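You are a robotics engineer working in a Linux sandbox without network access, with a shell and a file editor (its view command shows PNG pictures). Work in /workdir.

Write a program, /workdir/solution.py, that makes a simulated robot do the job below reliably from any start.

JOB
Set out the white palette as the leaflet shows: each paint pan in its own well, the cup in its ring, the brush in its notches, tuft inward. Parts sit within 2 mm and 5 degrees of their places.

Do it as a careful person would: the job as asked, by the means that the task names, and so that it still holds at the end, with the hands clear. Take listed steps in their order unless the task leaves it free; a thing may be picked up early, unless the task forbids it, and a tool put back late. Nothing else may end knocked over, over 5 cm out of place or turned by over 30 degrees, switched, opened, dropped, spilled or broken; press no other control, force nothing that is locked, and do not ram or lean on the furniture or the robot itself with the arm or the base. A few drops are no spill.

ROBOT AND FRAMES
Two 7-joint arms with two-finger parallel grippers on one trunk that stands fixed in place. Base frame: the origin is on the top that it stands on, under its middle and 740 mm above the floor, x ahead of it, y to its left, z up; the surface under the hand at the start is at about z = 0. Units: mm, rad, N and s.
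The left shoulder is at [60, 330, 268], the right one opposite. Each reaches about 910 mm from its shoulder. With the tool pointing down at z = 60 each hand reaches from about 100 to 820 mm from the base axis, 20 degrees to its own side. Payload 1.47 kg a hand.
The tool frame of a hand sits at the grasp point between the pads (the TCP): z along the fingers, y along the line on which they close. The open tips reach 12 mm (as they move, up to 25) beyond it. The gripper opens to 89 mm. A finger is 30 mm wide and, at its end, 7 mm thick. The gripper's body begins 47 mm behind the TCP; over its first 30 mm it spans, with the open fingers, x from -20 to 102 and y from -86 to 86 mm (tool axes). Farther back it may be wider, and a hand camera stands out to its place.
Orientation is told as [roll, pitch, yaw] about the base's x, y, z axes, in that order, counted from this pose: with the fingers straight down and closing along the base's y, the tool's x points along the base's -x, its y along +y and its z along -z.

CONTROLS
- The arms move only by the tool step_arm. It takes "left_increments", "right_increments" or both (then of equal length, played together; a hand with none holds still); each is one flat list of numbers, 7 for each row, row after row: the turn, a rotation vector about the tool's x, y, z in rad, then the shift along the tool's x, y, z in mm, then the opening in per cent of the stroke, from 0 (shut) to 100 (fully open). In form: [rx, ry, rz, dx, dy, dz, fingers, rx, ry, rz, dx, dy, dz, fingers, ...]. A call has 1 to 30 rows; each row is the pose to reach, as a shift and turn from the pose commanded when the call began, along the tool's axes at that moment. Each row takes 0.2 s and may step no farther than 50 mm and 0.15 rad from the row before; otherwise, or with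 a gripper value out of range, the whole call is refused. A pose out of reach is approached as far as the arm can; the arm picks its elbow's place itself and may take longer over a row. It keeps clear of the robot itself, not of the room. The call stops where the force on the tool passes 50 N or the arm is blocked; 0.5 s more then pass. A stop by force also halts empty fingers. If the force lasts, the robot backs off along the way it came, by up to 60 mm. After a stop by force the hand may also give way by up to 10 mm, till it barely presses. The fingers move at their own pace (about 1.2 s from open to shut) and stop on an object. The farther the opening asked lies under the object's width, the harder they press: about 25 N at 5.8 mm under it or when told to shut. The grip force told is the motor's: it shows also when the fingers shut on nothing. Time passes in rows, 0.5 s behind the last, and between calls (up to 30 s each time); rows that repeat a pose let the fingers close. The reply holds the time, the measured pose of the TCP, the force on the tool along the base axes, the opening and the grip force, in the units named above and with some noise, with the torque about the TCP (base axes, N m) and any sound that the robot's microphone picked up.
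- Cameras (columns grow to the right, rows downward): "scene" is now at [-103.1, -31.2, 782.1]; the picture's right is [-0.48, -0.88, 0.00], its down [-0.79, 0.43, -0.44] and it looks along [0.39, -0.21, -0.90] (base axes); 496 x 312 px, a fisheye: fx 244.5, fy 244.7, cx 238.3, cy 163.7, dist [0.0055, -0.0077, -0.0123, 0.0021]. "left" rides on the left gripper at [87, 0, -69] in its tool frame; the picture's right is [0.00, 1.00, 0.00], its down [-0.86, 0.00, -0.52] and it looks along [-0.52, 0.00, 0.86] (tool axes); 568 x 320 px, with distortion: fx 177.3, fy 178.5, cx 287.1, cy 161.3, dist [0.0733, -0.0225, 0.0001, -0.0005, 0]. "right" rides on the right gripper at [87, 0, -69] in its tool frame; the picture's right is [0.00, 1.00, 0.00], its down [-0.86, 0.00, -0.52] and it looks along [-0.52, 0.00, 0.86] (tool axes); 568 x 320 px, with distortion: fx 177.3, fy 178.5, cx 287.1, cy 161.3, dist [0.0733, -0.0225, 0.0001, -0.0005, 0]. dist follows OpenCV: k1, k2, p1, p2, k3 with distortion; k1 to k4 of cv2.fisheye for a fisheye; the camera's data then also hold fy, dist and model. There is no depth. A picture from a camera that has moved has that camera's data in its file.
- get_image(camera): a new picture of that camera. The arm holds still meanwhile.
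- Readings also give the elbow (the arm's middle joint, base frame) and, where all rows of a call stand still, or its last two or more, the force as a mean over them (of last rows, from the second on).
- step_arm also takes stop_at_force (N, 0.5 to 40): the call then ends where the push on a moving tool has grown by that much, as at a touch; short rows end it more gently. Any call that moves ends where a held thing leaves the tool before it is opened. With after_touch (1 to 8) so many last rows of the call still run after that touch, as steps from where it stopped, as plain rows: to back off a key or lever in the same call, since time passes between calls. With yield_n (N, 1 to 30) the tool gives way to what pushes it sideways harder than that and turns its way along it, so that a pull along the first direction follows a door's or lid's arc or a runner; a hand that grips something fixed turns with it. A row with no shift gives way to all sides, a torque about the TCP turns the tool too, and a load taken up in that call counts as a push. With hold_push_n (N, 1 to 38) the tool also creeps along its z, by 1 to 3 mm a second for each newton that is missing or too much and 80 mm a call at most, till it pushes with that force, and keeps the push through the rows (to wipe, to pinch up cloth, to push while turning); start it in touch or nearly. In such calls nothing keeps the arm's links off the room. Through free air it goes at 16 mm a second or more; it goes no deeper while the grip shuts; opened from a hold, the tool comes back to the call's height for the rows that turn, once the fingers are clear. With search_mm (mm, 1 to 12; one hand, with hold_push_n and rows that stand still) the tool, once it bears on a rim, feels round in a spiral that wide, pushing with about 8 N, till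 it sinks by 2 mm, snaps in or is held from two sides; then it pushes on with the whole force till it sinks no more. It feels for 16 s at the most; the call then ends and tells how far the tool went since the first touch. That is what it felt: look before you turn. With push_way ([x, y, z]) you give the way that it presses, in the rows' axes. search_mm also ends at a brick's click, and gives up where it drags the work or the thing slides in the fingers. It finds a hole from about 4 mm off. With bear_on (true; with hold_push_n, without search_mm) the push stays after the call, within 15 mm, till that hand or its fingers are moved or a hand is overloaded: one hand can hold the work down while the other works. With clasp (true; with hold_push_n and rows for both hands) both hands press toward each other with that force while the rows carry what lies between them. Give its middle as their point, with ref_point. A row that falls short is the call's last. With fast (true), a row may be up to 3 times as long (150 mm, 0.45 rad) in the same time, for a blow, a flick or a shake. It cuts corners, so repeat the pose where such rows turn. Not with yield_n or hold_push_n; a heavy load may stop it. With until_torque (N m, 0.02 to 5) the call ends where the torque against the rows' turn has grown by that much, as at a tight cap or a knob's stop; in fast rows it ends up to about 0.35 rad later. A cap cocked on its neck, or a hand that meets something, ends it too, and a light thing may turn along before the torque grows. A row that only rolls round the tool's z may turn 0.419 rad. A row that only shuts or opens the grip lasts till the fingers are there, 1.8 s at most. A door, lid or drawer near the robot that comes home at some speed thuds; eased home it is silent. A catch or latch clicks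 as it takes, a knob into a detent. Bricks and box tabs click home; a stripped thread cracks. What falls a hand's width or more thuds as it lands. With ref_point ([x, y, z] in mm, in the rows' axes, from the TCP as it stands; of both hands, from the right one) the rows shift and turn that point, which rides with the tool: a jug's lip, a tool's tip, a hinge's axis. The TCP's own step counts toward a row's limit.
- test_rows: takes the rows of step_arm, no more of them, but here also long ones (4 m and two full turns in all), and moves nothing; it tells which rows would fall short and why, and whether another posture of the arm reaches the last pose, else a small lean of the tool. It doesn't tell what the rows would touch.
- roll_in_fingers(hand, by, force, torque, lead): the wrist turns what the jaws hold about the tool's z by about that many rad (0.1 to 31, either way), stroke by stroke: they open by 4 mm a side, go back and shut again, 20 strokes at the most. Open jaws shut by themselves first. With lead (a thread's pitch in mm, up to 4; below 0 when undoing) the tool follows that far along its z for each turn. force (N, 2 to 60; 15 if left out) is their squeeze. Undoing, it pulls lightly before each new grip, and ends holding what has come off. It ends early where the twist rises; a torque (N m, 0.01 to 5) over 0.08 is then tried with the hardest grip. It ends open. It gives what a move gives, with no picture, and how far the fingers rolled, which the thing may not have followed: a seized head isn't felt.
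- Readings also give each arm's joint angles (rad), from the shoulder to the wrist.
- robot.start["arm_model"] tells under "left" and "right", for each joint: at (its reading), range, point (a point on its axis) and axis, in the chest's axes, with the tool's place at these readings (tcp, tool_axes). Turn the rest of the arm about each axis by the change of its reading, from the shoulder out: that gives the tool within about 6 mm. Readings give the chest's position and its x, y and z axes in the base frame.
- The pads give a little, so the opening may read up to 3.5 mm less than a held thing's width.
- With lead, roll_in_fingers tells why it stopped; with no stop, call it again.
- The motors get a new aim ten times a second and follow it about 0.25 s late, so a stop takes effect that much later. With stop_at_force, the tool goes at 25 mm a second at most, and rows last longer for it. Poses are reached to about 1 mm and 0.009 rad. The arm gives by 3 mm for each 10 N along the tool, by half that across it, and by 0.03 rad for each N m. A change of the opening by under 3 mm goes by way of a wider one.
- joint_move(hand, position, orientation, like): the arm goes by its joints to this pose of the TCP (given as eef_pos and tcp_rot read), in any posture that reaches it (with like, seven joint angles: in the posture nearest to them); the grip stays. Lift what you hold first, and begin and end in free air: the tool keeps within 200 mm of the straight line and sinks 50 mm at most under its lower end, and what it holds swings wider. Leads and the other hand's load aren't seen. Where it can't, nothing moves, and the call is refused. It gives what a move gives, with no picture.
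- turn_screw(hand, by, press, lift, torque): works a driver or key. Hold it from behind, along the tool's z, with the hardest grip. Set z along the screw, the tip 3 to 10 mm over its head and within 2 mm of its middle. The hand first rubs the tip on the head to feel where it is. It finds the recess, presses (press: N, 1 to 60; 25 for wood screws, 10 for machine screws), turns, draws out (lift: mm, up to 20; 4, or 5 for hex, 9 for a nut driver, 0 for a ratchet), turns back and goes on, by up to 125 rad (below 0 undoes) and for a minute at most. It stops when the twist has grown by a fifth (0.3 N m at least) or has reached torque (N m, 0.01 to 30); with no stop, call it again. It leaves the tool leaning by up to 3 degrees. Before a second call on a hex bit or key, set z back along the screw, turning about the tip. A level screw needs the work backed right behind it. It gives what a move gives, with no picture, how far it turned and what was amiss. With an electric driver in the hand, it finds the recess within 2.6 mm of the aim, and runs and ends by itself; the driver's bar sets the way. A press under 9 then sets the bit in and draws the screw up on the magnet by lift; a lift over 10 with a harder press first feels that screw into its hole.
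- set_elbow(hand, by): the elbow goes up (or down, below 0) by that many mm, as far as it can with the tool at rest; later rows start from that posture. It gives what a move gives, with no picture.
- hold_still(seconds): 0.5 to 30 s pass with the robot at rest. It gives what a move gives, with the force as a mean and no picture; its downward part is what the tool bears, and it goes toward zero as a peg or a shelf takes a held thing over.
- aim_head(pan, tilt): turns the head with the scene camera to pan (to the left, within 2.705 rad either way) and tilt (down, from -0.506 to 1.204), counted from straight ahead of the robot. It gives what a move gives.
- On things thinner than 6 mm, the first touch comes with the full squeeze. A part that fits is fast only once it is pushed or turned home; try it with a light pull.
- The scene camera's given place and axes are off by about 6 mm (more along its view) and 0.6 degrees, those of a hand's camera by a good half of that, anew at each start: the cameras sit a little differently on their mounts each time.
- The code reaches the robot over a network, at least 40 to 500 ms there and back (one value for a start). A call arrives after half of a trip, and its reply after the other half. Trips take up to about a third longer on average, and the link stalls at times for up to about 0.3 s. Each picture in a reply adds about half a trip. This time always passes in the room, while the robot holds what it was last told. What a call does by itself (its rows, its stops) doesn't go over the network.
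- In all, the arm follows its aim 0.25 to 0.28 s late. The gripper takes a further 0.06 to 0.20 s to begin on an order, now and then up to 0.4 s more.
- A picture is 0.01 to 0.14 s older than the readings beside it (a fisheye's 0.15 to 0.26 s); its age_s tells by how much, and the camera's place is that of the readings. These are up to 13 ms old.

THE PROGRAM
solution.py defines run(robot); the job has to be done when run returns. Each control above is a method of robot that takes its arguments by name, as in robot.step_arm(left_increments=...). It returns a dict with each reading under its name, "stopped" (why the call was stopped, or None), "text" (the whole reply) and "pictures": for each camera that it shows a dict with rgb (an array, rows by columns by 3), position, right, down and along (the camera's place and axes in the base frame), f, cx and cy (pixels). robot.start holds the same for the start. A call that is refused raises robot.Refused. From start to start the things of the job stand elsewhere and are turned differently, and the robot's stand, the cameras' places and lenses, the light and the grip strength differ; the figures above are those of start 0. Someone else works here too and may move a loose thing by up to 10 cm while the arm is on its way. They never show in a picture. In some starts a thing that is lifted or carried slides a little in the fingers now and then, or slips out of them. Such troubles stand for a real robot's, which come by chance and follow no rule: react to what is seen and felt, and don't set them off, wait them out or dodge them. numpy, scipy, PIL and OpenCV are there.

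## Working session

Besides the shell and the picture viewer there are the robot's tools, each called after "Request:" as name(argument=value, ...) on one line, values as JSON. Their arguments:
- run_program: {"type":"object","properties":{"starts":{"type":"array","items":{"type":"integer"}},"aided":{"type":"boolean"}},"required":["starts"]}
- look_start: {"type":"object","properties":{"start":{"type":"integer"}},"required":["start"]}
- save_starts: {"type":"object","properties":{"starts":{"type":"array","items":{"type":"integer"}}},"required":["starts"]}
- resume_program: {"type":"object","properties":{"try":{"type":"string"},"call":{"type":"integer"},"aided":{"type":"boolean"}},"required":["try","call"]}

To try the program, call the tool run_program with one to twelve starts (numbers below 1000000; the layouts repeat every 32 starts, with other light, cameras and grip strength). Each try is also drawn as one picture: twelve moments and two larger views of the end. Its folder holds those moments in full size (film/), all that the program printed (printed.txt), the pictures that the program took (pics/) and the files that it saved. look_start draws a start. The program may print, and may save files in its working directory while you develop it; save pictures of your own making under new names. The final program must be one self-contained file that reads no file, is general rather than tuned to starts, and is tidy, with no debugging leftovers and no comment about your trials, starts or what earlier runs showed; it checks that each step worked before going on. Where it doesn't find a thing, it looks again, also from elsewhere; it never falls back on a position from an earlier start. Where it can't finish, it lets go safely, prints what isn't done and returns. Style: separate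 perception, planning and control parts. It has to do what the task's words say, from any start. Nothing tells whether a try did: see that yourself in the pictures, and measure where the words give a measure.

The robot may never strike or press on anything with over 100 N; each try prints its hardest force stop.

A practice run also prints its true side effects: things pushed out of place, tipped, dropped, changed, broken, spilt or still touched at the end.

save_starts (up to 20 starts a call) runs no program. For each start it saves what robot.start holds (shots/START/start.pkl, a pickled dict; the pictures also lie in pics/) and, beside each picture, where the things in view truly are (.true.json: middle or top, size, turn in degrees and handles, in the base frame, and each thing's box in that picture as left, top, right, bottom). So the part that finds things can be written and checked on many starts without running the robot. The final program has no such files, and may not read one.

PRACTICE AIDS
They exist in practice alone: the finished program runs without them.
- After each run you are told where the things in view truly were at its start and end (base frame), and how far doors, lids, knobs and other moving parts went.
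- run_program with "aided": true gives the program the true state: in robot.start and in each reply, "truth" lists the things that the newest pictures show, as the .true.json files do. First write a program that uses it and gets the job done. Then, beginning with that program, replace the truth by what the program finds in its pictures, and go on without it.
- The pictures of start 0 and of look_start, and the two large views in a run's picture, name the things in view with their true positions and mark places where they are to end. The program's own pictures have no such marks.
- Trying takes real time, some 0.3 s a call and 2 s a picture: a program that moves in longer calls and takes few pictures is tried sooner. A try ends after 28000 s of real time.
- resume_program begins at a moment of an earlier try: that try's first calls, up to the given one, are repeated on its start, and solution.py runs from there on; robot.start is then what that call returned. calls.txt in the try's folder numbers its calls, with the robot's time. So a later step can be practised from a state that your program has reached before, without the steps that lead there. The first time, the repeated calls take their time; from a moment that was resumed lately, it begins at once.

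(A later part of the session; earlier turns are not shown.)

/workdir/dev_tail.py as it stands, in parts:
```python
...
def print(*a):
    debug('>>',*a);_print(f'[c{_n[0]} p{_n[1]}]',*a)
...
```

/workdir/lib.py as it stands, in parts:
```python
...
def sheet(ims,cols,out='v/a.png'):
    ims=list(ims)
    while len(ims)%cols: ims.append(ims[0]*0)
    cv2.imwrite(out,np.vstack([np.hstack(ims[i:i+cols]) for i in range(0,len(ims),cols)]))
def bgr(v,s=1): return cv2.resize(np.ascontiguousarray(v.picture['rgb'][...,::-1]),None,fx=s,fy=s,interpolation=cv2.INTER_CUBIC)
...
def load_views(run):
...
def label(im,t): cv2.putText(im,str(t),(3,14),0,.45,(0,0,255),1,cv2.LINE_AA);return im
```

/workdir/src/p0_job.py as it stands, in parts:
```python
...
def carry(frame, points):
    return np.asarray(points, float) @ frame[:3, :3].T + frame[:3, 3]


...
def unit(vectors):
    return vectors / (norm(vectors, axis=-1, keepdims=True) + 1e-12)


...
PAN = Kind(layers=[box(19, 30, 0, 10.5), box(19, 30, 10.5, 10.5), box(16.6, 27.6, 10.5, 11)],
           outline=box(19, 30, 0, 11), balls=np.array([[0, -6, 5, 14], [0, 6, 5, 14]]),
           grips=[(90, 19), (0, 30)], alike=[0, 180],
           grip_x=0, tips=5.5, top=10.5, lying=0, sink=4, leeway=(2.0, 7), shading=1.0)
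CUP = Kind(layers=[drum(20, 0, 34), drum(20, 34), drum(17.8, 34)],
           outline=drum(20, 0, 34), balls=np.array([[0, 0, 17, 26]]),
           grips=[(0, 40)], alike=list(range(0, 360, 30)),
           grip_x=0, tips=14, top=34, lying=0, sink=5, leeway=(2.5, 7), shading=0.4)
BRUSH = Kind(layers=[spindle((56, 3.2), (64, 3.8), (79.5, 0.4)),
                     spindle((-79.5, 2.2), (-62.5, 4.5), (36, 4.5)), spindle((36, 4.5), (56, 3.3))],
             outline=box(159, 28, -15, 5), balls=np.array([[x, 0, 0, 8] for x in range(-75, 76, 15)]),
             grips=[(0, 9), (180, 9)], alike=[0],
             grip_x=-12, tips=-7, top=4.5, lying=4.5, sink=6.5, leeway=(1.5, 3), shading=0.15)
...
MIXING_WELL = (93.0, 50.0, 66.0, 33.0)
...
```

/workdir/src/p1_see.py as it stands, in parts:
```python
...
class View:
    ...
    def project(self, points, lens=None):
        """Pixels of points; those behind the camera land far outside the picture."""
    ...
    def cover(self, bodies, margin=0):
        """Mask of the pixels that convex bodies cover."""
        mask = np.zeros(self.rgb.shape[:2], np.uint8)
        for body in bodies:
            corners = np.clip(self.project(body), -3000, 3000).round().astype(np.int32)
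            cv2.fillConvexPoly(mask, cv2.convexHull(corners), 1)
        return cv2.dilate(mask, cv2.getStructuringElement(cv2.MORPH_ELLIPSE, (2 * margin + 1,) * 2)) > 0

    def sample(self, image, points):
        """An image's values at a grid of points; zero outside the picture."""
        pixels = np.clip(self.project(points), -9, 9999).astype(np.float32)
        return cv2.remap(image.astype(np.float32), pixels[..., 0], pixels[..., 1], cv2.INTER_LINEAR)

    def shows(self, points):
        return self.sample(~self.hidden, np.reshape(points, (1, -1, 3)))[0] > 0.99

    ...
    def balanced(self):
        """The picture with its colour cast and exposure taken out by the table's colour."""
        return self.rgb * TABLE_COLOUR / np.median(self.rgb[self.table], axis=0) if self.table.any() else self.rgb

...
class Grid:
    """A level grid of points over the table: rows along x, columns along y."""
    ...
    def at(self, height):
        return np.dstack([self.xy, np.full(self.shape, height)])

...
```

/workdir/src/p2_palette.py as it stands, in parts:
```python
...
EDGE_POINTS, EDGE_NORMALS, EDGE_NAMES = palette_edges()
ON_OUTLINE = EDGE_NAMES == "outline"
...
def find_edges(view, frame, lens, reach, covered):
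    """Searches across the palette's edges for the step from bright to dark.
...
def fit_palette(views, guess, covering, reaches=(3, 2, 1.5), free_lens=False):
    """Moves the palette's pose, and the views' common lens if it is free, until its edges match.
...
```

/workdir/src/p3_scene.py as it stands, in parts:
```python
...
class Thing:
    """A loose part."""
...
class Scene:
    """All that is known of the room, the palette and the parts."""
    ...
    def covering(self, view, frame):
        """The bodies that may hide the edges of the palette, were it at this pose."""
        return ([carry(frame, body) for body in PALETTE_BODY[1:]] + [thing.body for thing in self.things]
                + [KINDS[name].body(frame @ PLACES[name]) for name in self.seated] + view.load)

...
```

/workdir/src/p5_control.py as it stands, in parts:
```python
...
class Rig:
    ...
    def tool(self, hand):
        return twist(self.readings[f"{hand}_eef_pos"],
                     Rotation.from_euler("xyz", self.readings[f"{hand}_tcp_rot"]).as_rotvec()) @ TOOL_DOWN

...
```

```bash
cd /workdir; sed -n 1,110p runs/010_start0/debug.txt | cut -c1-210
```

```text
[c55 p22] survey ['right', 'left'] [270.2  -2.3] -91.10316041088245 {'left': array([-0.1, -1.8,  5.1, -1.9,  2.2,  1.8,  0.5, -0.7, -0.8]), 'right': array([ 1. , -5.3,  3.2, -3.3, -1.3,  9.1,  0.2, -0.3, -0.4])
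[c55 p22] TAKE yellow [400.   50.5   0. ] 152 right w 19 lean 0 cost 0.2 0.1 things 16
[c70 p24] seat yellow (0, 0)
[c72 p24] lower [0.1 0.  3.9]
[c73 p24] press [0.4, -1.5, 8.4] None
[c74 p24] pressed [ 1.3  0.6 -0.3] -0.2 [1.9, 1.0, 2.3]
[c77 p25] fit yellow 1 (array([ 0.6, -0.5, -0. ]), array([0.8, 0.4]), np.float64(0.98), np.True_, [[126.0, 124.0, 124.0], [184.0, 177.0, 184.0], [196.0, 168.0, 34.0]])
[c77 p25] TAKE orange [350.  255.7   0. ] 130 right w 30 lean 0 cost 0.2 0.5 things 15
[c92 p27] seat orange (0, 0)
[c95 p27] lower [ 0.4 -1.1  4. ]
[c96 p27] press [0.3, -0.3, 7.6] None
[c97 p27] pressed [-0.8  0.4 -0.1] 0.0 [1.6, 2.8, 2.9]
[c100 p28] fit orange 1 (array([ 0.3, -0.2,  0. ]), array([0.3, 0.5]), np.float64(0.95), np.True_, [[87.0, 86.0, 85.0], [177.0, 165.0, 165.0], [179.0, 87.0, 45.0]])
[c100 p28] TAKE red [127.5 -70.    0. ] 164 right w 30 lean 0 cost 0.6 0.4 things 14
[c112 p30] seat red (0, 0)
[c114 p30] lower [-0.2 -0.  -0.1]
[c117 p31] fit red 1 (array([-0.2, -0.2, -0. ]), array([0.3, 0.4]), np.float64(0.94), np.True_, [[93.0, 91.0, 92.0], [171.0, 162.0, 162.0], [146.0, 48.0, 50.0]])
[c117 p31] TAKE pink [274.2 255.8   0. ] 58 right w 30 lean 0 cost 0.1 0.6 things 13
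[c131 p33] seat pink (0, 0)
[c134 p33] lower [0.1 0.6 4.3]
[c135 p33] press [-0.1, -0.5, 10.3] None
[c136 p33] pressed [ 1.1 -0.8  0.1] 0.1 [1.1, 1.6, 3.1]
[c139 p34] fit pink 1 (array([0.7, 0.3, 0. ]), array([0.7, 0.7]), np.float64(0.92), np.True_, [[117.0, 116.0, 117.0], [167.0, 158.0, 160.0], [178.0, 89.0, 126.0]])
[c139 p34] TAKE purple [  84.8 -130.6    0. ] 52 right w 30 lean 12 cost 2.0 0.3 things 12
[c159 p36] seat purple (0, 0)
[c162 p36] lower [ 0.1 -0.7  3.4]
[c163 p36] press [0.0, -2.0, 9.2] None
[c164 p36] pressed [-0.6 -1.  -0.1] 0.0 [0.5, 0.9, 3.7]
[c167 p37] fit purple 1 (array([ 0.7, -0.3,  0. ]), array([0.8, 0.5]), np.float64(0.95), np.True_, [[109.0, 108.0, 111.0], [169.0, 165.0, 175.0], [76.0, 45.0, 115.0]])
[c167 p37] TAKE blue [ 332.4 -418.9    0. ] 175 right w 30 lean 0 cost 0.3 0.3 things 11
[c181 p39] seat blue (0, 0)
[c184 p39] lower [-0.1  0.3  0.3]
[c187 p40] fit blue 1 (array([ 0.1,  0. , -0. ]), array([0.1, 0.3]), np.float64(0.95), np.True_, [[100.0, 99.0, 102.0], [165.0, 164.0, 176.0], [50.0, 62.0, 137.0]])
[c187 p40] TAKE teal [ 245.6 -388.     0. ] 153 left w 19 lean 12 cost 1.7 0.2 things 10
[c206 p42] seat teal (0, 0)
[c209 p42] lower [-0.1  0.   2.7]
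[c210 p42] press [-0.9, -0.3, 8.0] None
[c211 p42] pressed [ 0.8 -0.2 -0.3] -0.1 [0.9, -3.1, -0.1]
[c214 p43] fit teal 1 (array([-0.1,  0.2, -0. ]), array([0.2, 0.2]), np.float64(0.93), np.True_, [[131.0, 138.0, 138.0], [158.0, 156.0, 155.0], [40.0, 116.0, 123.0]])
[c214 p43] TAKE green [ 146.1 -149.     0. ] 117 left w 30 lean 0 cost 0.4 0.5 things 10
[c228 p45] seat green (0, 0)
[c231 p45] lower [0.1 0.2 3.2]
[c232 p45] press [1.0, 2.8, 11.9] None
[c233 p45] pressed [ 0.7  0.3 -0.3] -0.2 [-0.4, -1.5, 2.8]
[c236 p46] fit green 1 (array([-0.3, -0.2, -0. ]), array([0.3, 0.3]), np.float64(0.97), np.True_, [[87.0, 88.0, 86.0], [181.0, 175.0, 179.0], [50.0, 101.0, 50.0]])
[c236 p46] TAKE beige [394.8 126.4   0. ] 175 right w 30 lean 0 cost 1.2 0.4 things 9
[c251 p48] seat beige (0, 0)
[c254 p48] lower [-0.6  0.  -0.1]
[c257 p49] fit beige 1 (array([ 0.7, -0.3, -0. ]), array([0.7, 0.1]), np.float64(0.92), np.True_, [[85.0, 84.0, 84.0], [177.0, 171.0, 170.0], [165.0, 139.0, 100.0]])
[c257 p49] TAKE brown [151.1 230.8   0. ] 167 right w 30 lean 0 cost 0.6 0.4 things 8
[c270 p51] seat brown (0, 0)
[c273 p51] lower [-0.1  0.   0.4]
[c276 p52] fit brown 1 (array([ 0.5, -0.6,  0. ]), array([0.8, 0.1]), np.float64(0.96), np.True_, [[89.0, 87.0, 88.0], [176.0, 172.0, 173.0], [85.0, 55.0, 47.0]])
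[c276 p52] TAKE grey [470.8 293.5   0. ] 55 left w 19 lean 0 cost 0.1 1.4 things 7
[c291 p54] seat grey (0, 0)
[c294 p54] lower [0.2 0.7 4. ]
[c295 p54] press [0.6, -1.7, 7.4] None
[c296 p54] pressed [-0.2  1.6  3.6] 3.9 [-0.3, -0.5, 3.4]
[c302 p55] seat grey (0, 0)
[c305 p55] lower [ 0.7 -0.2  4. ]
[c306 p55] press [0.2, -0.3, 7.7] None
[c307 p55] pressed [0.2 1.1 3.7] 3.6 [1.3, -0.8, 3.3]
[c308 p55] seat grey (1.6, 0)
[c310 p55] lower [-0.3  0.4  4.2]
[c311 p55] press [-0.2, -0.7, 7.7] None
[c312 p55] pressed [-1.   1.7  3.6] 3.8 [-0.1, -1.2, 3.8]
[c313 p55] seat grey (-1.6, 0)
[c315 p55] lower [-0.2  0.5 -0. ]
[c318 p56] fit grey 1 (array([ 0.1, -0. , -0. ]), array([0.1, 1.2]), np.float64(0.66), np.True_, [[41.0, 42.0, 40.0], [183.0, 183.0, 180.0], [93.0, 99.0, 105.0]])
[c318 p56] TAKE black [ 320.8 -244.4    0. ] 98 left w 30 lean 0 cost 0.4 0.4 things 6
[c337 p60] seat black (0, 0)
[c340 p60] lower [ 0.  -0.9 -0.1]
[c343 p61] fit black 1 (array([ 1.9,  0.8, -0. ]), array([2.1, 0.1]), np.float64(0.98), np.True_, [[112.0, 111.0, 112.0], [198.0, 194.0, 196.0], [40.0, 40.0, 41.0]])
[c349 p63] POSTURE left 0.31
[c352 p65] fit black 3 (array([ 0.2,  0.8, -0.4]), array([0.9, 1.6]), np.float64(0.98), np.True_, [[101.0, 100.0, 101.0], [194.0, 192.0, 193.0], [50.0, 50.0, 52.0]])
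[c352 p65] TAKE cup [382.8 197.6   0. ] 0 left w 40 lean 0 cost 0.1 0.2 things 5
[c365 p67] seat cup (0, 0)
[c368 p67] lower [0.3 0.  4.9]
[c369 p67] press [0.3, 0.5, 9.8] None
[c370 p67] pressed [-1.3 -0.7 -0.2] -0.2 [0.6, -3.2, 3.2]
[c373 p68] fit cup 1 (array([ 1.4, -0.8,  0. ]), array([1.6, 0. ]), np.float64(0.68), np.True_, [[114.0, 123.0, 135.0], [105.0, 139.0, 187.0], [81.0, 81.0, 80.0]])
[c373 p68] TAKE brush [ 395.2 -267.5   15. ] 103 right w 9 lean 0 cost 0.2 0.2 things 4
[c405 p79] >> brush: the palette could not be made out
[c413 p80] TAKE brush [300.2 220.    4.5] 0 right w 9 lean 0 cost 0.1 0.1 things 4
[c416 p81] >> brush: it is not where it was
[c416 p81] TAKE brush [298.3 219.2  15. ] 0 right w 9 lean 0 cost 0.1 0.2 things 4
[c424 p82] >> brush: the fingers did not close on it
[c425 p82] TAKE brush [298.2 219.3  15. ] 0 right w 9 lean 0 cost 0.1 0.2 things 4
[c433 p83] >> brush: the fingers did not close on it
[c434 p83] TAKE brush [298.2 219.2  15. ] 0 right w 9 lean 0 cost 0.1 0.2 things 4
[c442 p84] >> brush: the fingers did not close on it
[c443 p84] TAKE brush [298.2 219.3  15. ] 0 right w 9 lean 0 cost 0.1 0.2 things 4
[c451 p85] >> brush: the fingers did not close on it
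[c452 p85] TAKE brush [298.3 219.3  15. ] 0 right w 9 lean 0 cost 0.1 0.2 things 4
[c460 p86] >> brush: the fingers did not close on it
[c470 p90] fit beige 3 (array([2.4, 0.9, 1.2]), array([2.8, 5.8]), np.float64(0.91), np.True_, [[108.0, 108.0, 107.0], [185.0, 180.0, 182.0], [191.0, 162.0, 115.0]])
[c470 p90] fit black 3 (array([ 1.4,  0.8, -0.6]), array([1.7, 2.9]), np.float64(0.96), np.True_, [[140.0, 139.0, 142.0], [166.0, 166.0, 167.0], [49.0, 49.0, 52.0]])
[c470 p90] fit blue 3 (array([ 1.2, -0.4, -0.7]), array([1.5, 4.1]), np.float64(0.96), np.True_, [[99.0, 100.0, 107.0], [168.0, 168.0, 178.0], [49.0, 62.0, 141.0]])
[c470 p90] fit brown 3 (array([ 2.7,  0.7, -0.2]), array([2.8, 4.4]), np.float64(0.95), np.True_, [[120.0, 119.0, 120.0], [157.0, 152.0, 152.0], [93.0, 61.0, 53.0]])
[c470 p90] fit cup 3 (array([-1.1, -0.5, -2.7]), array([2.9, 3.8]), np.float64(0.8), np.True_, [[-71.0, -46.0, -14.0], [135.0, 167.0, 213.0], [86.0, 86.0, 86.0]])
[c470 p90] fit green 3 (array([ 1.5,  0.7, -0.4]), array([1.7, 4. ]), np.float64(0.96), np.True_, [[114.0, 117.0, 116.0], [185.0, 187.0, 185.0], [58.0, 114.0, 59.0]])
[c470 p90] fit grey 3 (array([ 4.2,  1.2, -4.9]), array([ 6.5, 26.5]), np.float64(0.81), False, [[113.0, 113.0, 115.0], [108.0, 109.0, 118.0], [110.0, 115.0, 125.0]])
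[c470 p90] fit orange 3 (array([ 2.2, -0.1,  0.3]), array([2.2, 2. ]), np.float64(0.95), np.True_, [[101.0, 97.0, 98.0], [218.0, 205.0, 214.0], [200.0, 96.0, 43.0]])
[c470 p90] fit pink 3 (array([ 3.1, -0.6,  0.3]), array([3.2, 4.3]), np.float64(0.91), np.True_, [[117.0, 113.0, 117.0], [196.0, 176.0, 185.0], [197.0, 103.0, 145.0]])
[c470 p90] fit purple 3 (array([ 1.5, -0.4, -0.3]), array([1.6, 3.5]), np.float64(0.92), np.True_, [[103.0, 102.0, 107.0], [191.0, 192.0, 194.0], [81.0, 52.0, 123.0]])
[c470 p90] fit red 3 (array([ 0.8, -0.2, -0.2]), array([0.9, 2.9]), np.float64(0.95), np.True_, [[111.0, 108.0, 110.0], [213.0, 214.0, 217.0], [160.0, 45.0, 47.0]])
[c470 p90] fit teal 3 (array([ 1. ,  1.4, -0.1]), array([1.7, 5.9]), np.float64(0.93), np.True_, [[104.0, 111.0, 114.0], [256.0, 245.0, 249.0], [57.0, 146.0, 160.0]])
[c470 p90] fit yellow 3 (array([ 1.5, -0.6,  0.8]), array([1.8, 3.3]), np.float64(0.94), np.True_, [[95.0, 104.0, 102.0], [284.0, 268.0, 299.0], [210.0, 189.0, 51.0]])
[c470 p90] TAKE orange [271.3  75.   12.3] -93 right w 30 lean 2 cost 0.7 0.5 things 9
[c482 p92] seat orange (0, 0)
```

```bash
cd /workdir; awk -F'[c ]' '{ if ($2<760) print }' runs/010_start6/debug.txt | grep -v "press \[" | cut -c1-190 | sed 's/array//g' | head -120
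```

```text
[c53 p23] survey ['left', 'right'] [276.  105.8] 91.24891805475492 {'left': ([-0.2, -1.5,  2.4, -2.7, -5.9,  6.4,  0.2, -0.9, -0.7]), 'right': ([-5.6,  2. , -1.4, -2.3,  3.6, -3.2,
[c53 p23] TAKE yellow [333.9 484.   -0. ] 57 left w 19 lean 0 cost 0.2 0.2 things 14
[c69 p25] seat yellow (0, 0)
[c71 p25] lower [-0.2  0.   3.3]
[c73 p25] pressed [-0.1 -0.8  0.2] 0.2 [0.9, -2.5, 3.6]
[c76 p26] fit yellow 1 (([ 0.7,  0.3, -0. ]), ([0.8, 0.2]), np.float64(0.97), np.True_, [[133.0, 134.0, 134.0], [179.0, 178.0, 194.0], [197.0, 176.0, 34.0]])
[c76 p26] TAKE orange [302.7 -75.3  -0. ] 115 left w 30 lean 0 cost 0.3 0.6 things 13
[c85 p27] POSTURE left 1.41
[c85 p27] STOP joint_move left [295.0, -29.1, 95.4] stopped (left hand): the held thing left the tool; the commanded pose is now the measured one
[c85 p27] >> orange: it left the fingers
[c87 p28] TAKE orange [417.7 -92.7   0. ] -161 left w 30 lean 55 cost 9.3 1.1 things 13
[c99 p30] seat orange (0, 0)
[c101 p30] lower [-0.3 -0.1  0.2]
[c104 p31] fit orange 1 (([-0.1, -0.8,  0. ]), ([0.8, 0.6]), np.float64(0.97), np.True_, [[140.0, 108.0, 82.0], [206.0, 208.0, 222.0], [234.0, 122.0, 66.0]])
[c104 p31] TAKE red [ 263.4 -161.9    0. ] 84 left w 30 lean 0 cost 0.1 0.5 things 12
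[c117 p33] seat red (0, 0)
[c120 p33] lower [ 0.3 -0.3  0.1]
[c123 p34] fit red 1 (([ 0.6, -0.5,  0. ]), ([0.8, 0.2]), np.float64(0.96), np.True_, [[107.0, 106.0, 107.0], [183.0, 179.0, 181.0], [159.0, 50.0, 51.0]])
[c123 p34] TAKE pink [153.3  23.2   0. ] 139 left w 30 lean 0 cost 0.3 0.6 things 11
[c135 p36] seat pink (0, 0)
[c137 p36] lower [0.9 0.2 4.3]
[c139 p36] pressed [-0.6 -0.4  0. ] 0.1 [1.2, -1.5, 2.0]
[c142 p37] fit pink 1 (([0.3, 0. , 0. ]), ([0.3, 0.4]), np.float64(0.91), np.True_, [[88.0, 88.0, 88.0], [176.0, 170.0, 175.0], [177.0, 97.0, 134.0]])
[c142 p37] TAKE purple [ 431.2 -275.3    0. ] -179 right w 30 lean 0 cost 0.3 0.3 things 10
[c158 p39] seat purple (0, 0)
[c161 p39] lower [ 0.1 -0.3 -0.1]
[c164 p40] fit purple 1 (([0.5, 0. , 0. ]), ([0.5, 0.2]), np.float64(0.93), np.True_, [[109.0, 108.0, 109.0], [158.0, 153.0, 171.0], [79.0, 51.0, 115.0]])
[c164 p40] TAKE blue [ 354.  -332.1    0. ] 151 right w 30 lean 0 cost 0.5 0.3 things 9
[c173 p41] >> blue: the fingers did not close on it
[c174 p41] TAKE blue [ 356.5 -334.     0. ] 150 right w 30 lean 0 cost 0.4 0.3 things 9
[c177 p42] >> blue: it is no longer there
[c177 p42] TAKE blue [ 309.4 -274.9   -0. ] 141 left w 30 lean 0 cost 0.2 0.6 things 11
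[c193 p44] seat blue (0, 0)
[c196 p44] lower [ 0.4 -0.7  4. ]
[c198 p44] pressed [ 0.9 -0.   3.8] 3.0 [0.6, -0.2, 0.1]
[c204 p45] seat blue (0, 0)
[c207 p45] lower [-0.4 -0.5  0.7]
[c209 p45] pressed [-0.4 -0.8  0.5] 0.7 [2.0, -1.2, 1.1]
[c212 p46] fit blue 1 (([0.6, 0.3, 0. ]), ([0.7, 0.3]), np.float64(0.94), np.True_, [[109.0, 110.0, 113.0], [179.0, 180.0, 190.0], [50.0, 62.0, 141.0]])
[c212 p46] TAKE teal [ 213.7 -324.2    0. ] 141 left w 19 lean 0 cost 0.6 0.2 things 10
[c228 p48] seat teal (0, 0)
[c230 p48] lower [ 0.  -0.5 -0.1]
[c233 p49] fit teal 1 (([ 0.4, -1.2, -0. ]), ([1.3, 0.9]), np.float64(0.84), np.False_, [[103.0, 101.0, 102.0], [219.0, 191.0, 192.0], [25.0, 131.0, 144.0]])
[c243 p52] fit teal 3 (([-0.1, -0.4, -1. ]), ([1.1, 2. ]), np.float64(0.93), np.True_, [[105.0, 109.0, 108.0], [195.0, 205.0, 210.0], [50.0, 143.0, 156.0]])
[c243 p52] TAKE green [244.8 -83.8   0. ] 103 left w 30 lean 0 cost 0.1 0.4 things 9
[c257 p54] seat green (0, 0)
[c260 p54] lower [-0.7  0.2  3.4]
[c262 p54] pressed [ 0.  -0.5  0. ] 0.1 [0.2, -1.9, 2.9]
[c265 p55] fit green 1 (([ 0.5, -0.3, -0. ]), ([0.6, 0.1]), np.float64(0.93), np.True_, [[100.0, 102.0, 102.0], [164.0, 169.0, 169.0], [54.0, 106.0, 54.0]])
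[c265 p55] TAKE beige [287.2 397.9   0. ] 177 left w 30 lean 0 cost 1.5 0.4 things 8
[c279 p57] seat beige (0, 0)
[c282 p57] lower [0.9 1.7 4.1]
[c284 p57] pressed [1.4 2.5 3.7] 3.6 [0.8, 0.1, 3.2]
[c290 p58] seat beige (0, 0)
[c293 p58] lower [-0.6 -0.4  2.6]
[c295 p58] pressed [-1.  -0.5 -0.5] -0.6 [0.6, 0.2, 3.5]
[c298 p59] fit beige 1 (([0.4, 0.1, 0. ]), ([0.4, 0.4]), np.float64(0.94), np.True_, [[98.0, 98.0, 97.0], [179.0, 178.0, 178.0], [177.0, 153.0, 109.0]])
[c298 p59] TAKE brown [468.8 366.9   0. ] 94 left w 30 lean 0 cost 0.3 0.4 things 7
[c314 p61] seat brown (0, 0)
[c317 p61] lower [ 0.5 -0.1  2.6]
[c319 p61] pressed [ 0.4 -0.6 -0.7] -0.6 [-0.1, 0.0, 3.6]
[c322 p62] fit brown 1 (([ 0.2,  0.2, -0. ]), ([0.3, 0.7]), np.float64(0.96), np.True_, [[102.0, 102.0, 102.0], [169.0, 170.0, 172.0], [87.0, 59.0, 50.0]])
[c322 p62] TAKE grey [265.7 339.    0. ] 62 right w 30 lean 0 cost 0.5 0.4 things 6
[c338 p64] seat grey (0, 0)
[c341 p64] lower [-0.2  0.1  0. ]
[c344 p65] fit grey 1 (([ 1.6,  0.3, -0. ]), ([1.6, 0.2]), np.float64(0.88), np.True_, [[93.0, 93.0, 92.0], [158.0, 161.0, 163.0], [102.0, 106.0, 112.0]])
[c344 p65] TAKE black [ 188.9 -213.7    0. ] 69 left w 30 lean 0 cost 0.1 0.5 things 5
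[c362 p67] seat black (0, 0)
[c365 p67] lower [0.3 0.1 3.8]
[c367 p67] pressed [0.4 1.2 3.7] 3.9 [-1.2, -0.3, 3.0]
[c373 p68] seat black (0, 0)
[c376 p68] lower [0.3 0.1 4. ]
[c378 p68] pressed [0.2 0.4 3.8] 3.8 [1.2, 0.0, 3.6]
[c379 p68] seat black (1.6, 0)
[c382 p68] lower [-0.7 -0.8  3.8]
[c384 p68] pressed [-0.2  0.1  3.6] 3.6 [1.1, -0.3, 3.3]
[c385 p68] seat black (-1.6, 0)
[c388 p68] lower [-0.   0.7  3.3]
[c390 p68] pressed [-0.8 -1.1 -0.4] -0.3 [0.3, -2.1, 2.2]
[c393 p69] fit black 1 (([ 2.1,  0.3, -0. ]), ([2.2, 0.1]), np.float64(0.95), np.True_, [[100.0, 101.0, 101.0], [178.0, 180.0, 183.0], [50.0, 50.0, 51.0]])
[c404 p73] fit black 3 (([ 0.7,  0.5, -0.5]), ([1. , 1.2]), np.float64(0.96), np.True_, [[103.0, 104.0, 101.0], [190.0, 196.0, 198.0], [47.0, 46.0, 47.0]])
[c404 p73] TAKE cup [221.6 453.2   0. ] 0 left w 40 lean 12 cost 1.7 0.3 things 4
[c420 p75] STOP step_arm left [300.1, 210.2, 68.9] stopped in row 6 (left hand): the force on the tool changed by as much as was asked; the commanded pose now lies on the 
[c420 p75] >> cup: the way down to its place is not free
[c424 p76] STOP step_arm left [298.8, 340.6, 52.5] stopped in row 5 (left hand): the force on the tool changed by as much as was asked; the commanded pose now lies on the 
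[c426 p76] TAKE cup [300.2 339.8   0. ] -90 right w 40 lean 0 cost 1.1 0.2 things 4
[c444 p78] seat cup (0, 0)
[c447 p78] lower [-0.  -0.2  4.6]
[c449 p78] pressed [-1.6  0.1 -0.2] -0.2 [1.6, 3.3, 4.0]
[c452 p79] fit cup 1 (([ 4.8, -2.1,  0. ]), ([5.2, 0. ]), np.float64(0.59), False, [[106.0, 107.0, 105.0], [192.0, 216.0, 248.0], [50.0, 51.0, 49.0]])
[c461 p82] fit cup 3 (([-1. , -3.6, -2.8]), ([4.7, 5.9]), np.float64(0.66), np.True_, [[114.0, 118.0, 122.0], [134.0, 168.0, 213.0], [73.0, 73.0, 72.0]])
[c461 p82] TAKE cup [303.3 207.4  13.2] 91 right w 40 lean 6 cost 0.7 0.2 things 4
[c464 p83] >> cup: it is no longer there
[c466 p84] TAKE cup [299.2 209.8  16. ] 0 right w 40 lean 0 cost 0.2 0.2 things 4
[c479 p86] STOP step_arm right [252.2, 2.4, 68.6] stopped in row 6 (right hand): the force on the tool changed by as much as was asked; the commanded pose now lies on the
[c479 p86] >> cup: the way down to its place is not free
[c487 p87] TAKE cup [ 260.4 -139.5    0. ] 60 left w 40 lean 0 cost 0.1 0.2 things 4
[c503 p89] seat cup (0, 0)
[c504 p89] STOP step_arm left [253.4, 0.5, 64.8] stopped in row 2 (left hand): the force on the tool changed by as much as was asked; the commanded pose now lies on the 
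[c504 p89] >> cup: the hand met something
[c512 p90] TAKE cup [ 259.5 -140.7    0. ] -150 left w 40 lean 0 cost 0.1 0.2 things 4
[c522 p91] STOP joint_move left [258.2, -21.1, 110.6] stopped (left hand): the held thing left the tool; the commanded pose is now the measured one
[c522 p91] >> cup: it left the fingers
[c524 p92] TAKE cup [259.8 -76.4   0. ] 0 right w 40 lean 0 cost 0.2 0.2 things 4
[c541 p94] seat cup (0, 0)
[c544 p94] lower [-0.6 -0.1  0.9]
[c546 p94] pressed [-1.6 -0.1 -0.4] -0.3 [-0.3, 1.2, 4.7]
[c549 p95] fit cup 1 (([ 4.3, -1.6,  0. ]), ([4.6, 0. ]), np.float64(0.62), np.True_, [[108.0, 108.0, 107.0], [175.0, 205.0, 242.0], [55.0, 56.0, 53.0]])
[c576 p104] fit cup 2 (([ 3.8, -5.4,  0.2]), ([6.6, 7.5]), np.float64(0.67), np.True_, [[108.0, 111.0, 114.0], [122.0, 153.0, 194.0], [77.0, 76.0, 75.0]])
[c576 p104] TAKE cup [305.  212.2  16.2] 91 right w 40 lean 8 cost 0.3 0.2 things 4
[c588 p106] seat cup (0, 0)
[c590 p106] lower [-0.4  0.6  3.1]
[c592 p106] pressed [-2.4  1.3  2. ] 2.1 [-0.3, 1.9, 5.1]
[c598 p107] seat cup (0, 0)
[c601 p107] lower [-0.1  0.8  2.8]
[c603 p107] pressed [-2.6  1.5  1.9] 2.1 [1.7, 2.0, 4.2]
[c604 p107] seat cup (1.6, 0)
[c607 p107] lower [-0.1  0.5  3.6]
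[c609 p107] pressed [-1.6  1.3  2.5] 2.5 [-0.2, 1.9, 4.1]
[c610 p107] seat cup (-1.6, 0)
```

```bash
cd /workdir; cat > t7.py <<'E'
from lib import *
run=sys.argv[1];L=load_views(run);ims=[]
for i in map(int,sys.argv[2:]):
    l=L[i];v=l['v'];sc=Scene();sc.palette=l['palette'];sc.seated=l['seated']
    sc.things=[Thing({'pan':PAN,'cup':CUP,'brush':BRUSH}[k],p,0,t) for k,p,t in l['things']]
    f=fit_palette([v],sc.palette,sc.covering)
    ch,px,ac,fd=find_edges(v,f.pose,None,1.5,v.cover(sc.covering(v,f.pose),1))
    print(i,l['cam'],'d',(inv(sc.palette)@f.pose)[:2,3],'out %.2f wells %.2f doubt %.2f'%(f.outline,f.wells,f.doubt),len(ch),ON_OUTLINE[ch].sum(),'shows',v.shows(carry(sc.palette,EDGE_POINTS)).mean().round(2))
    S=1.5;im=bgr(v,S);m=((v.project(carry(f.pose,EDGE_POINTS[ch]))-px)*ac).sum(1)
    for p,o,e in zip(px,fd,m): cv2.circle(im,tuple(np.int32((p+.5)*S)),1,(0,255,0) if o and abs(e)<.9 else (0,0,255),-1)
    ims.append(label(im,i))
sheet(ims,2)
E
python t7.py 010_start0 59 66 69 70 71 72
```

```text
59 left d [ 0.01 -0.03] out 1.00 wells 0.56 doubt 0.10 125 73 shows 0.72
66 left d [-1.13 -0.  ] out 1.00 wells 0.76 doubt 0.15 87 68 shows 0.55
69 right d [-0.01 -0.23] out 1.00 wells 1.00 doubt 10.00 55 55 shows 0.74
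70 right d [ 2.14 -0.27] out 1.00 wells 0.56 doubt 0.08 117 110 shows 0.82
71 right d [-0.01  0.1 ] out 1.00 wells 1.00 doubt 10.00 55 55 shows 0.75
72 right d [-0.06 -0.13] out 1.00 wells 0.56 doubt 0.08 118 111 shows 0.81
```

View /workdir/v/a.png

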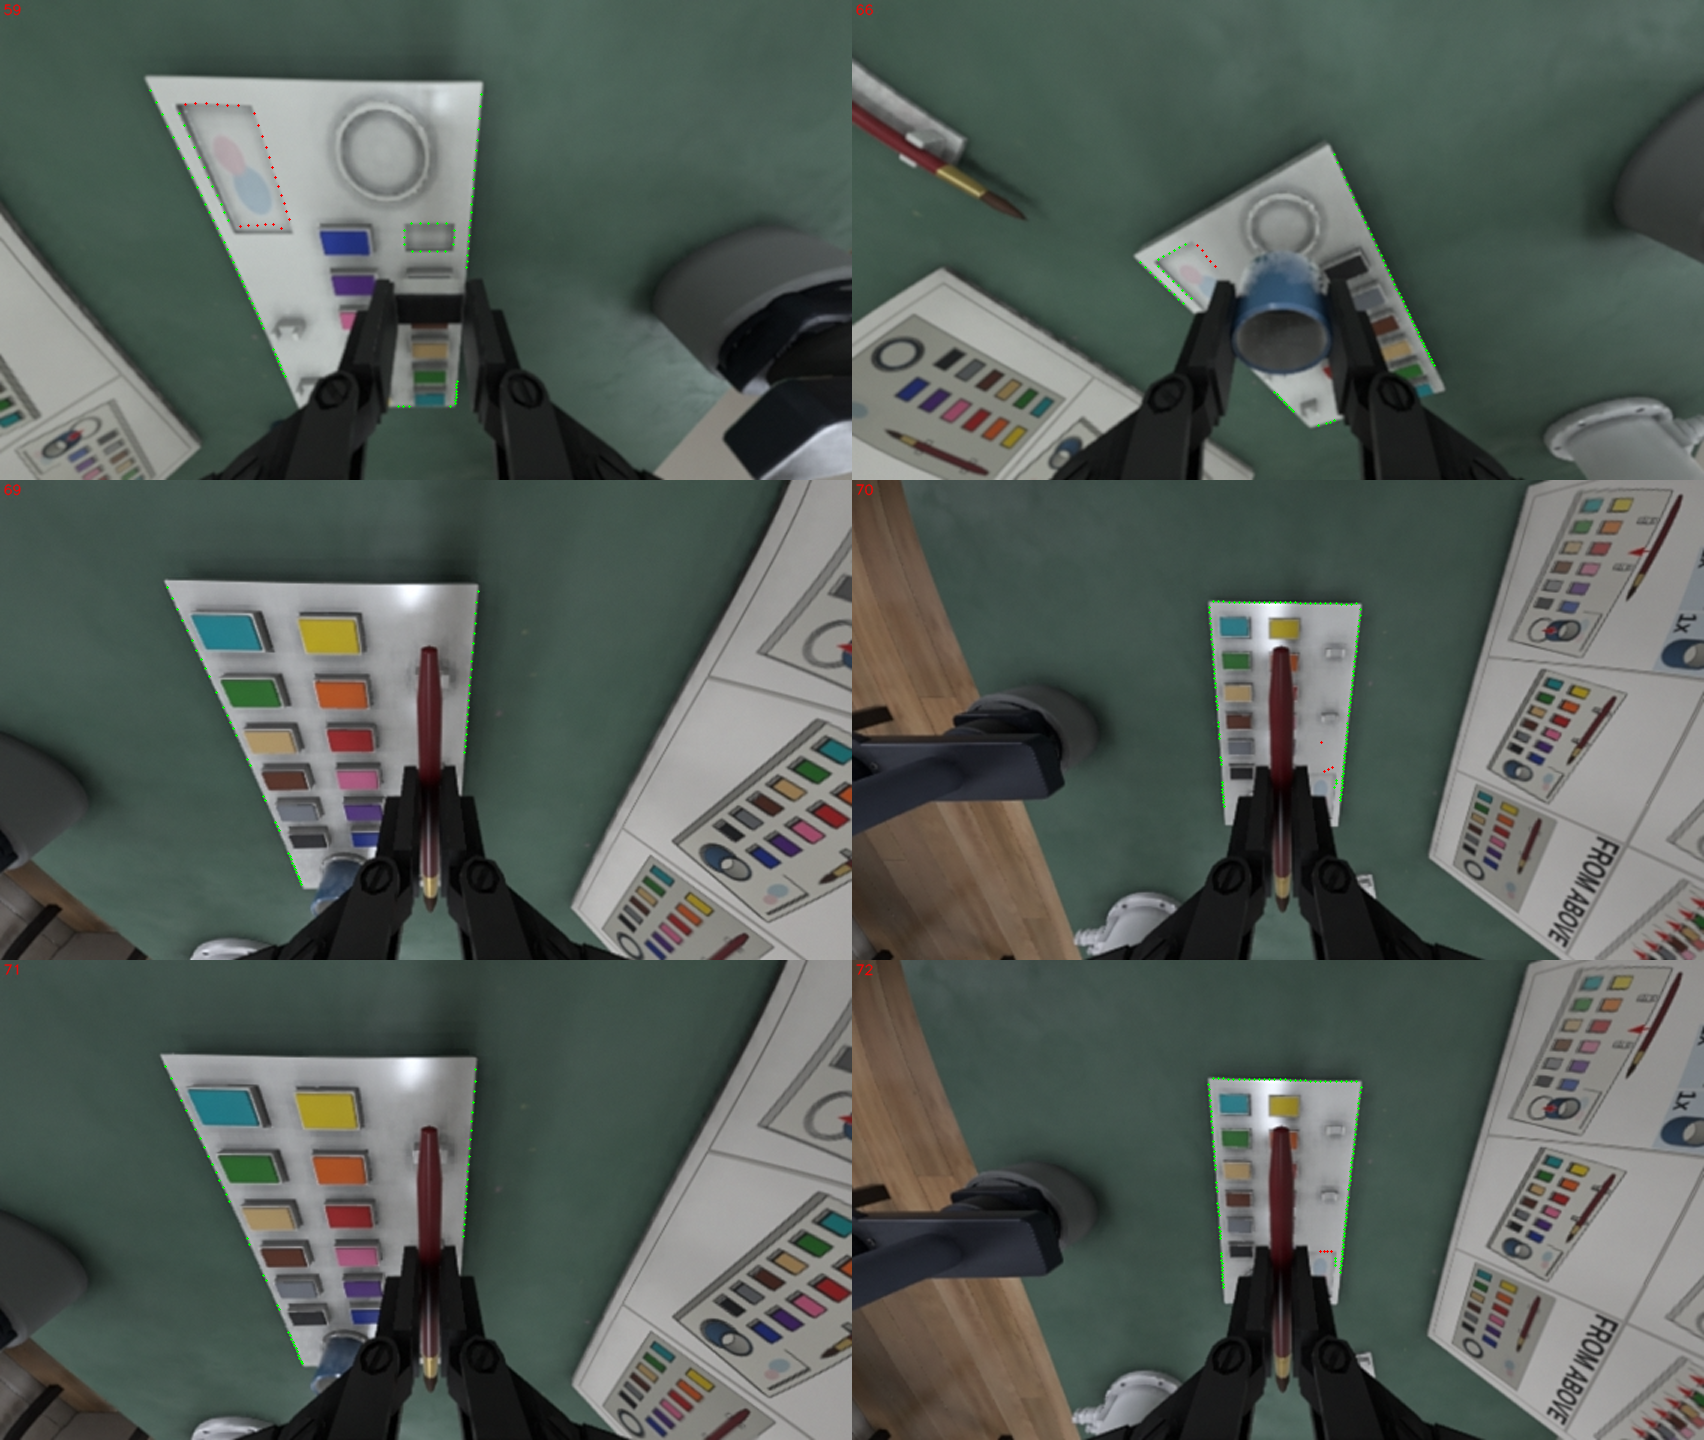

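```bash
cd /workdir; cat > t8.py <<'E'
from lib import *
ims=[]
for run in('009_start3','010_start6','010_start0'):
    L=load_views(run);acc=[]
    lens={l['cam']:l['lens'] for l in L[:27]};pal=L[23]['palette']
    g=Grid((20,-60),(145,85),.25)
    for l in L[10:50]:
        v=l['v']
        if v.tool is None or v.tool[2,3]>260: continue
        v.lens=lens[l['cam']];f=fit_palette([v],l['palette'],lambda v,f:[])
        if not f.holds or f.doubt>.2: continue
        P=carry(f.pose,g.at(16));w=v.sample(~v.hidden,P)*(unit(v.origin-P)[...,2]>.6)
        im=v.sample(v.balanced.mean(2),P)
        if w.mean()<.5: continue
        acc.append((im/np.median(im[w>.9])*w,w))
    m=sum(a for a,w in acc)/(sum(w for a,w in acc)+1e-6);im=cv2.cvtColor(np.uint8(np.clip((m-.5)*400,0,255)).T[::-1].copy(),cv2.COLOR_GRAY2BGR)
    x,y,a,b=MIXING_WELL;T=lambda x,y:(int((x-20)*4),int((85-y)*4))
    cv2.rectangle(im,T(x-a/2,y-b/2),T(x+a/2,y+b/2),(0,0,255))
    px=np.gradient(m[:,(40+60)*4:(60+60)*4].mean(1));py=np.gradient(m[(70-20)*4:(115-20)*4].mean(0))
    xs=g.xy[:,0,0];ys=g.xy[0,:,1]
    print(run,len(acc),xs[(xs<70)][px[xs<70].argmin()],xs[(xs>115)&(xs<131)][px[(xs>115)&(xs<131)].argmax()],xs[xs>131][px[xs>131].argmin()],ys[(ys>20)&(ys<45)][py[(ys>20)&(ys<45)].argmin()],ys[(ys>55)&(ys<72)][py[(ys>55)&(ys<72)].argmax()],ys[ys>72][py[ys>72].argmin()])
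    ims.append(label(im,f'{run} {len(acc)}'))
sheet(ims,3)
E
python t8.py
```

```text
009_start3 10 55.25 124.25 134.75 32.5 67.0 75.0
010_start6 18 55.75 124.25 135.25 33.0 67.25 75.0
010_start0 17 55.75 124.25 135.0 32.5 67.25 75.0
```

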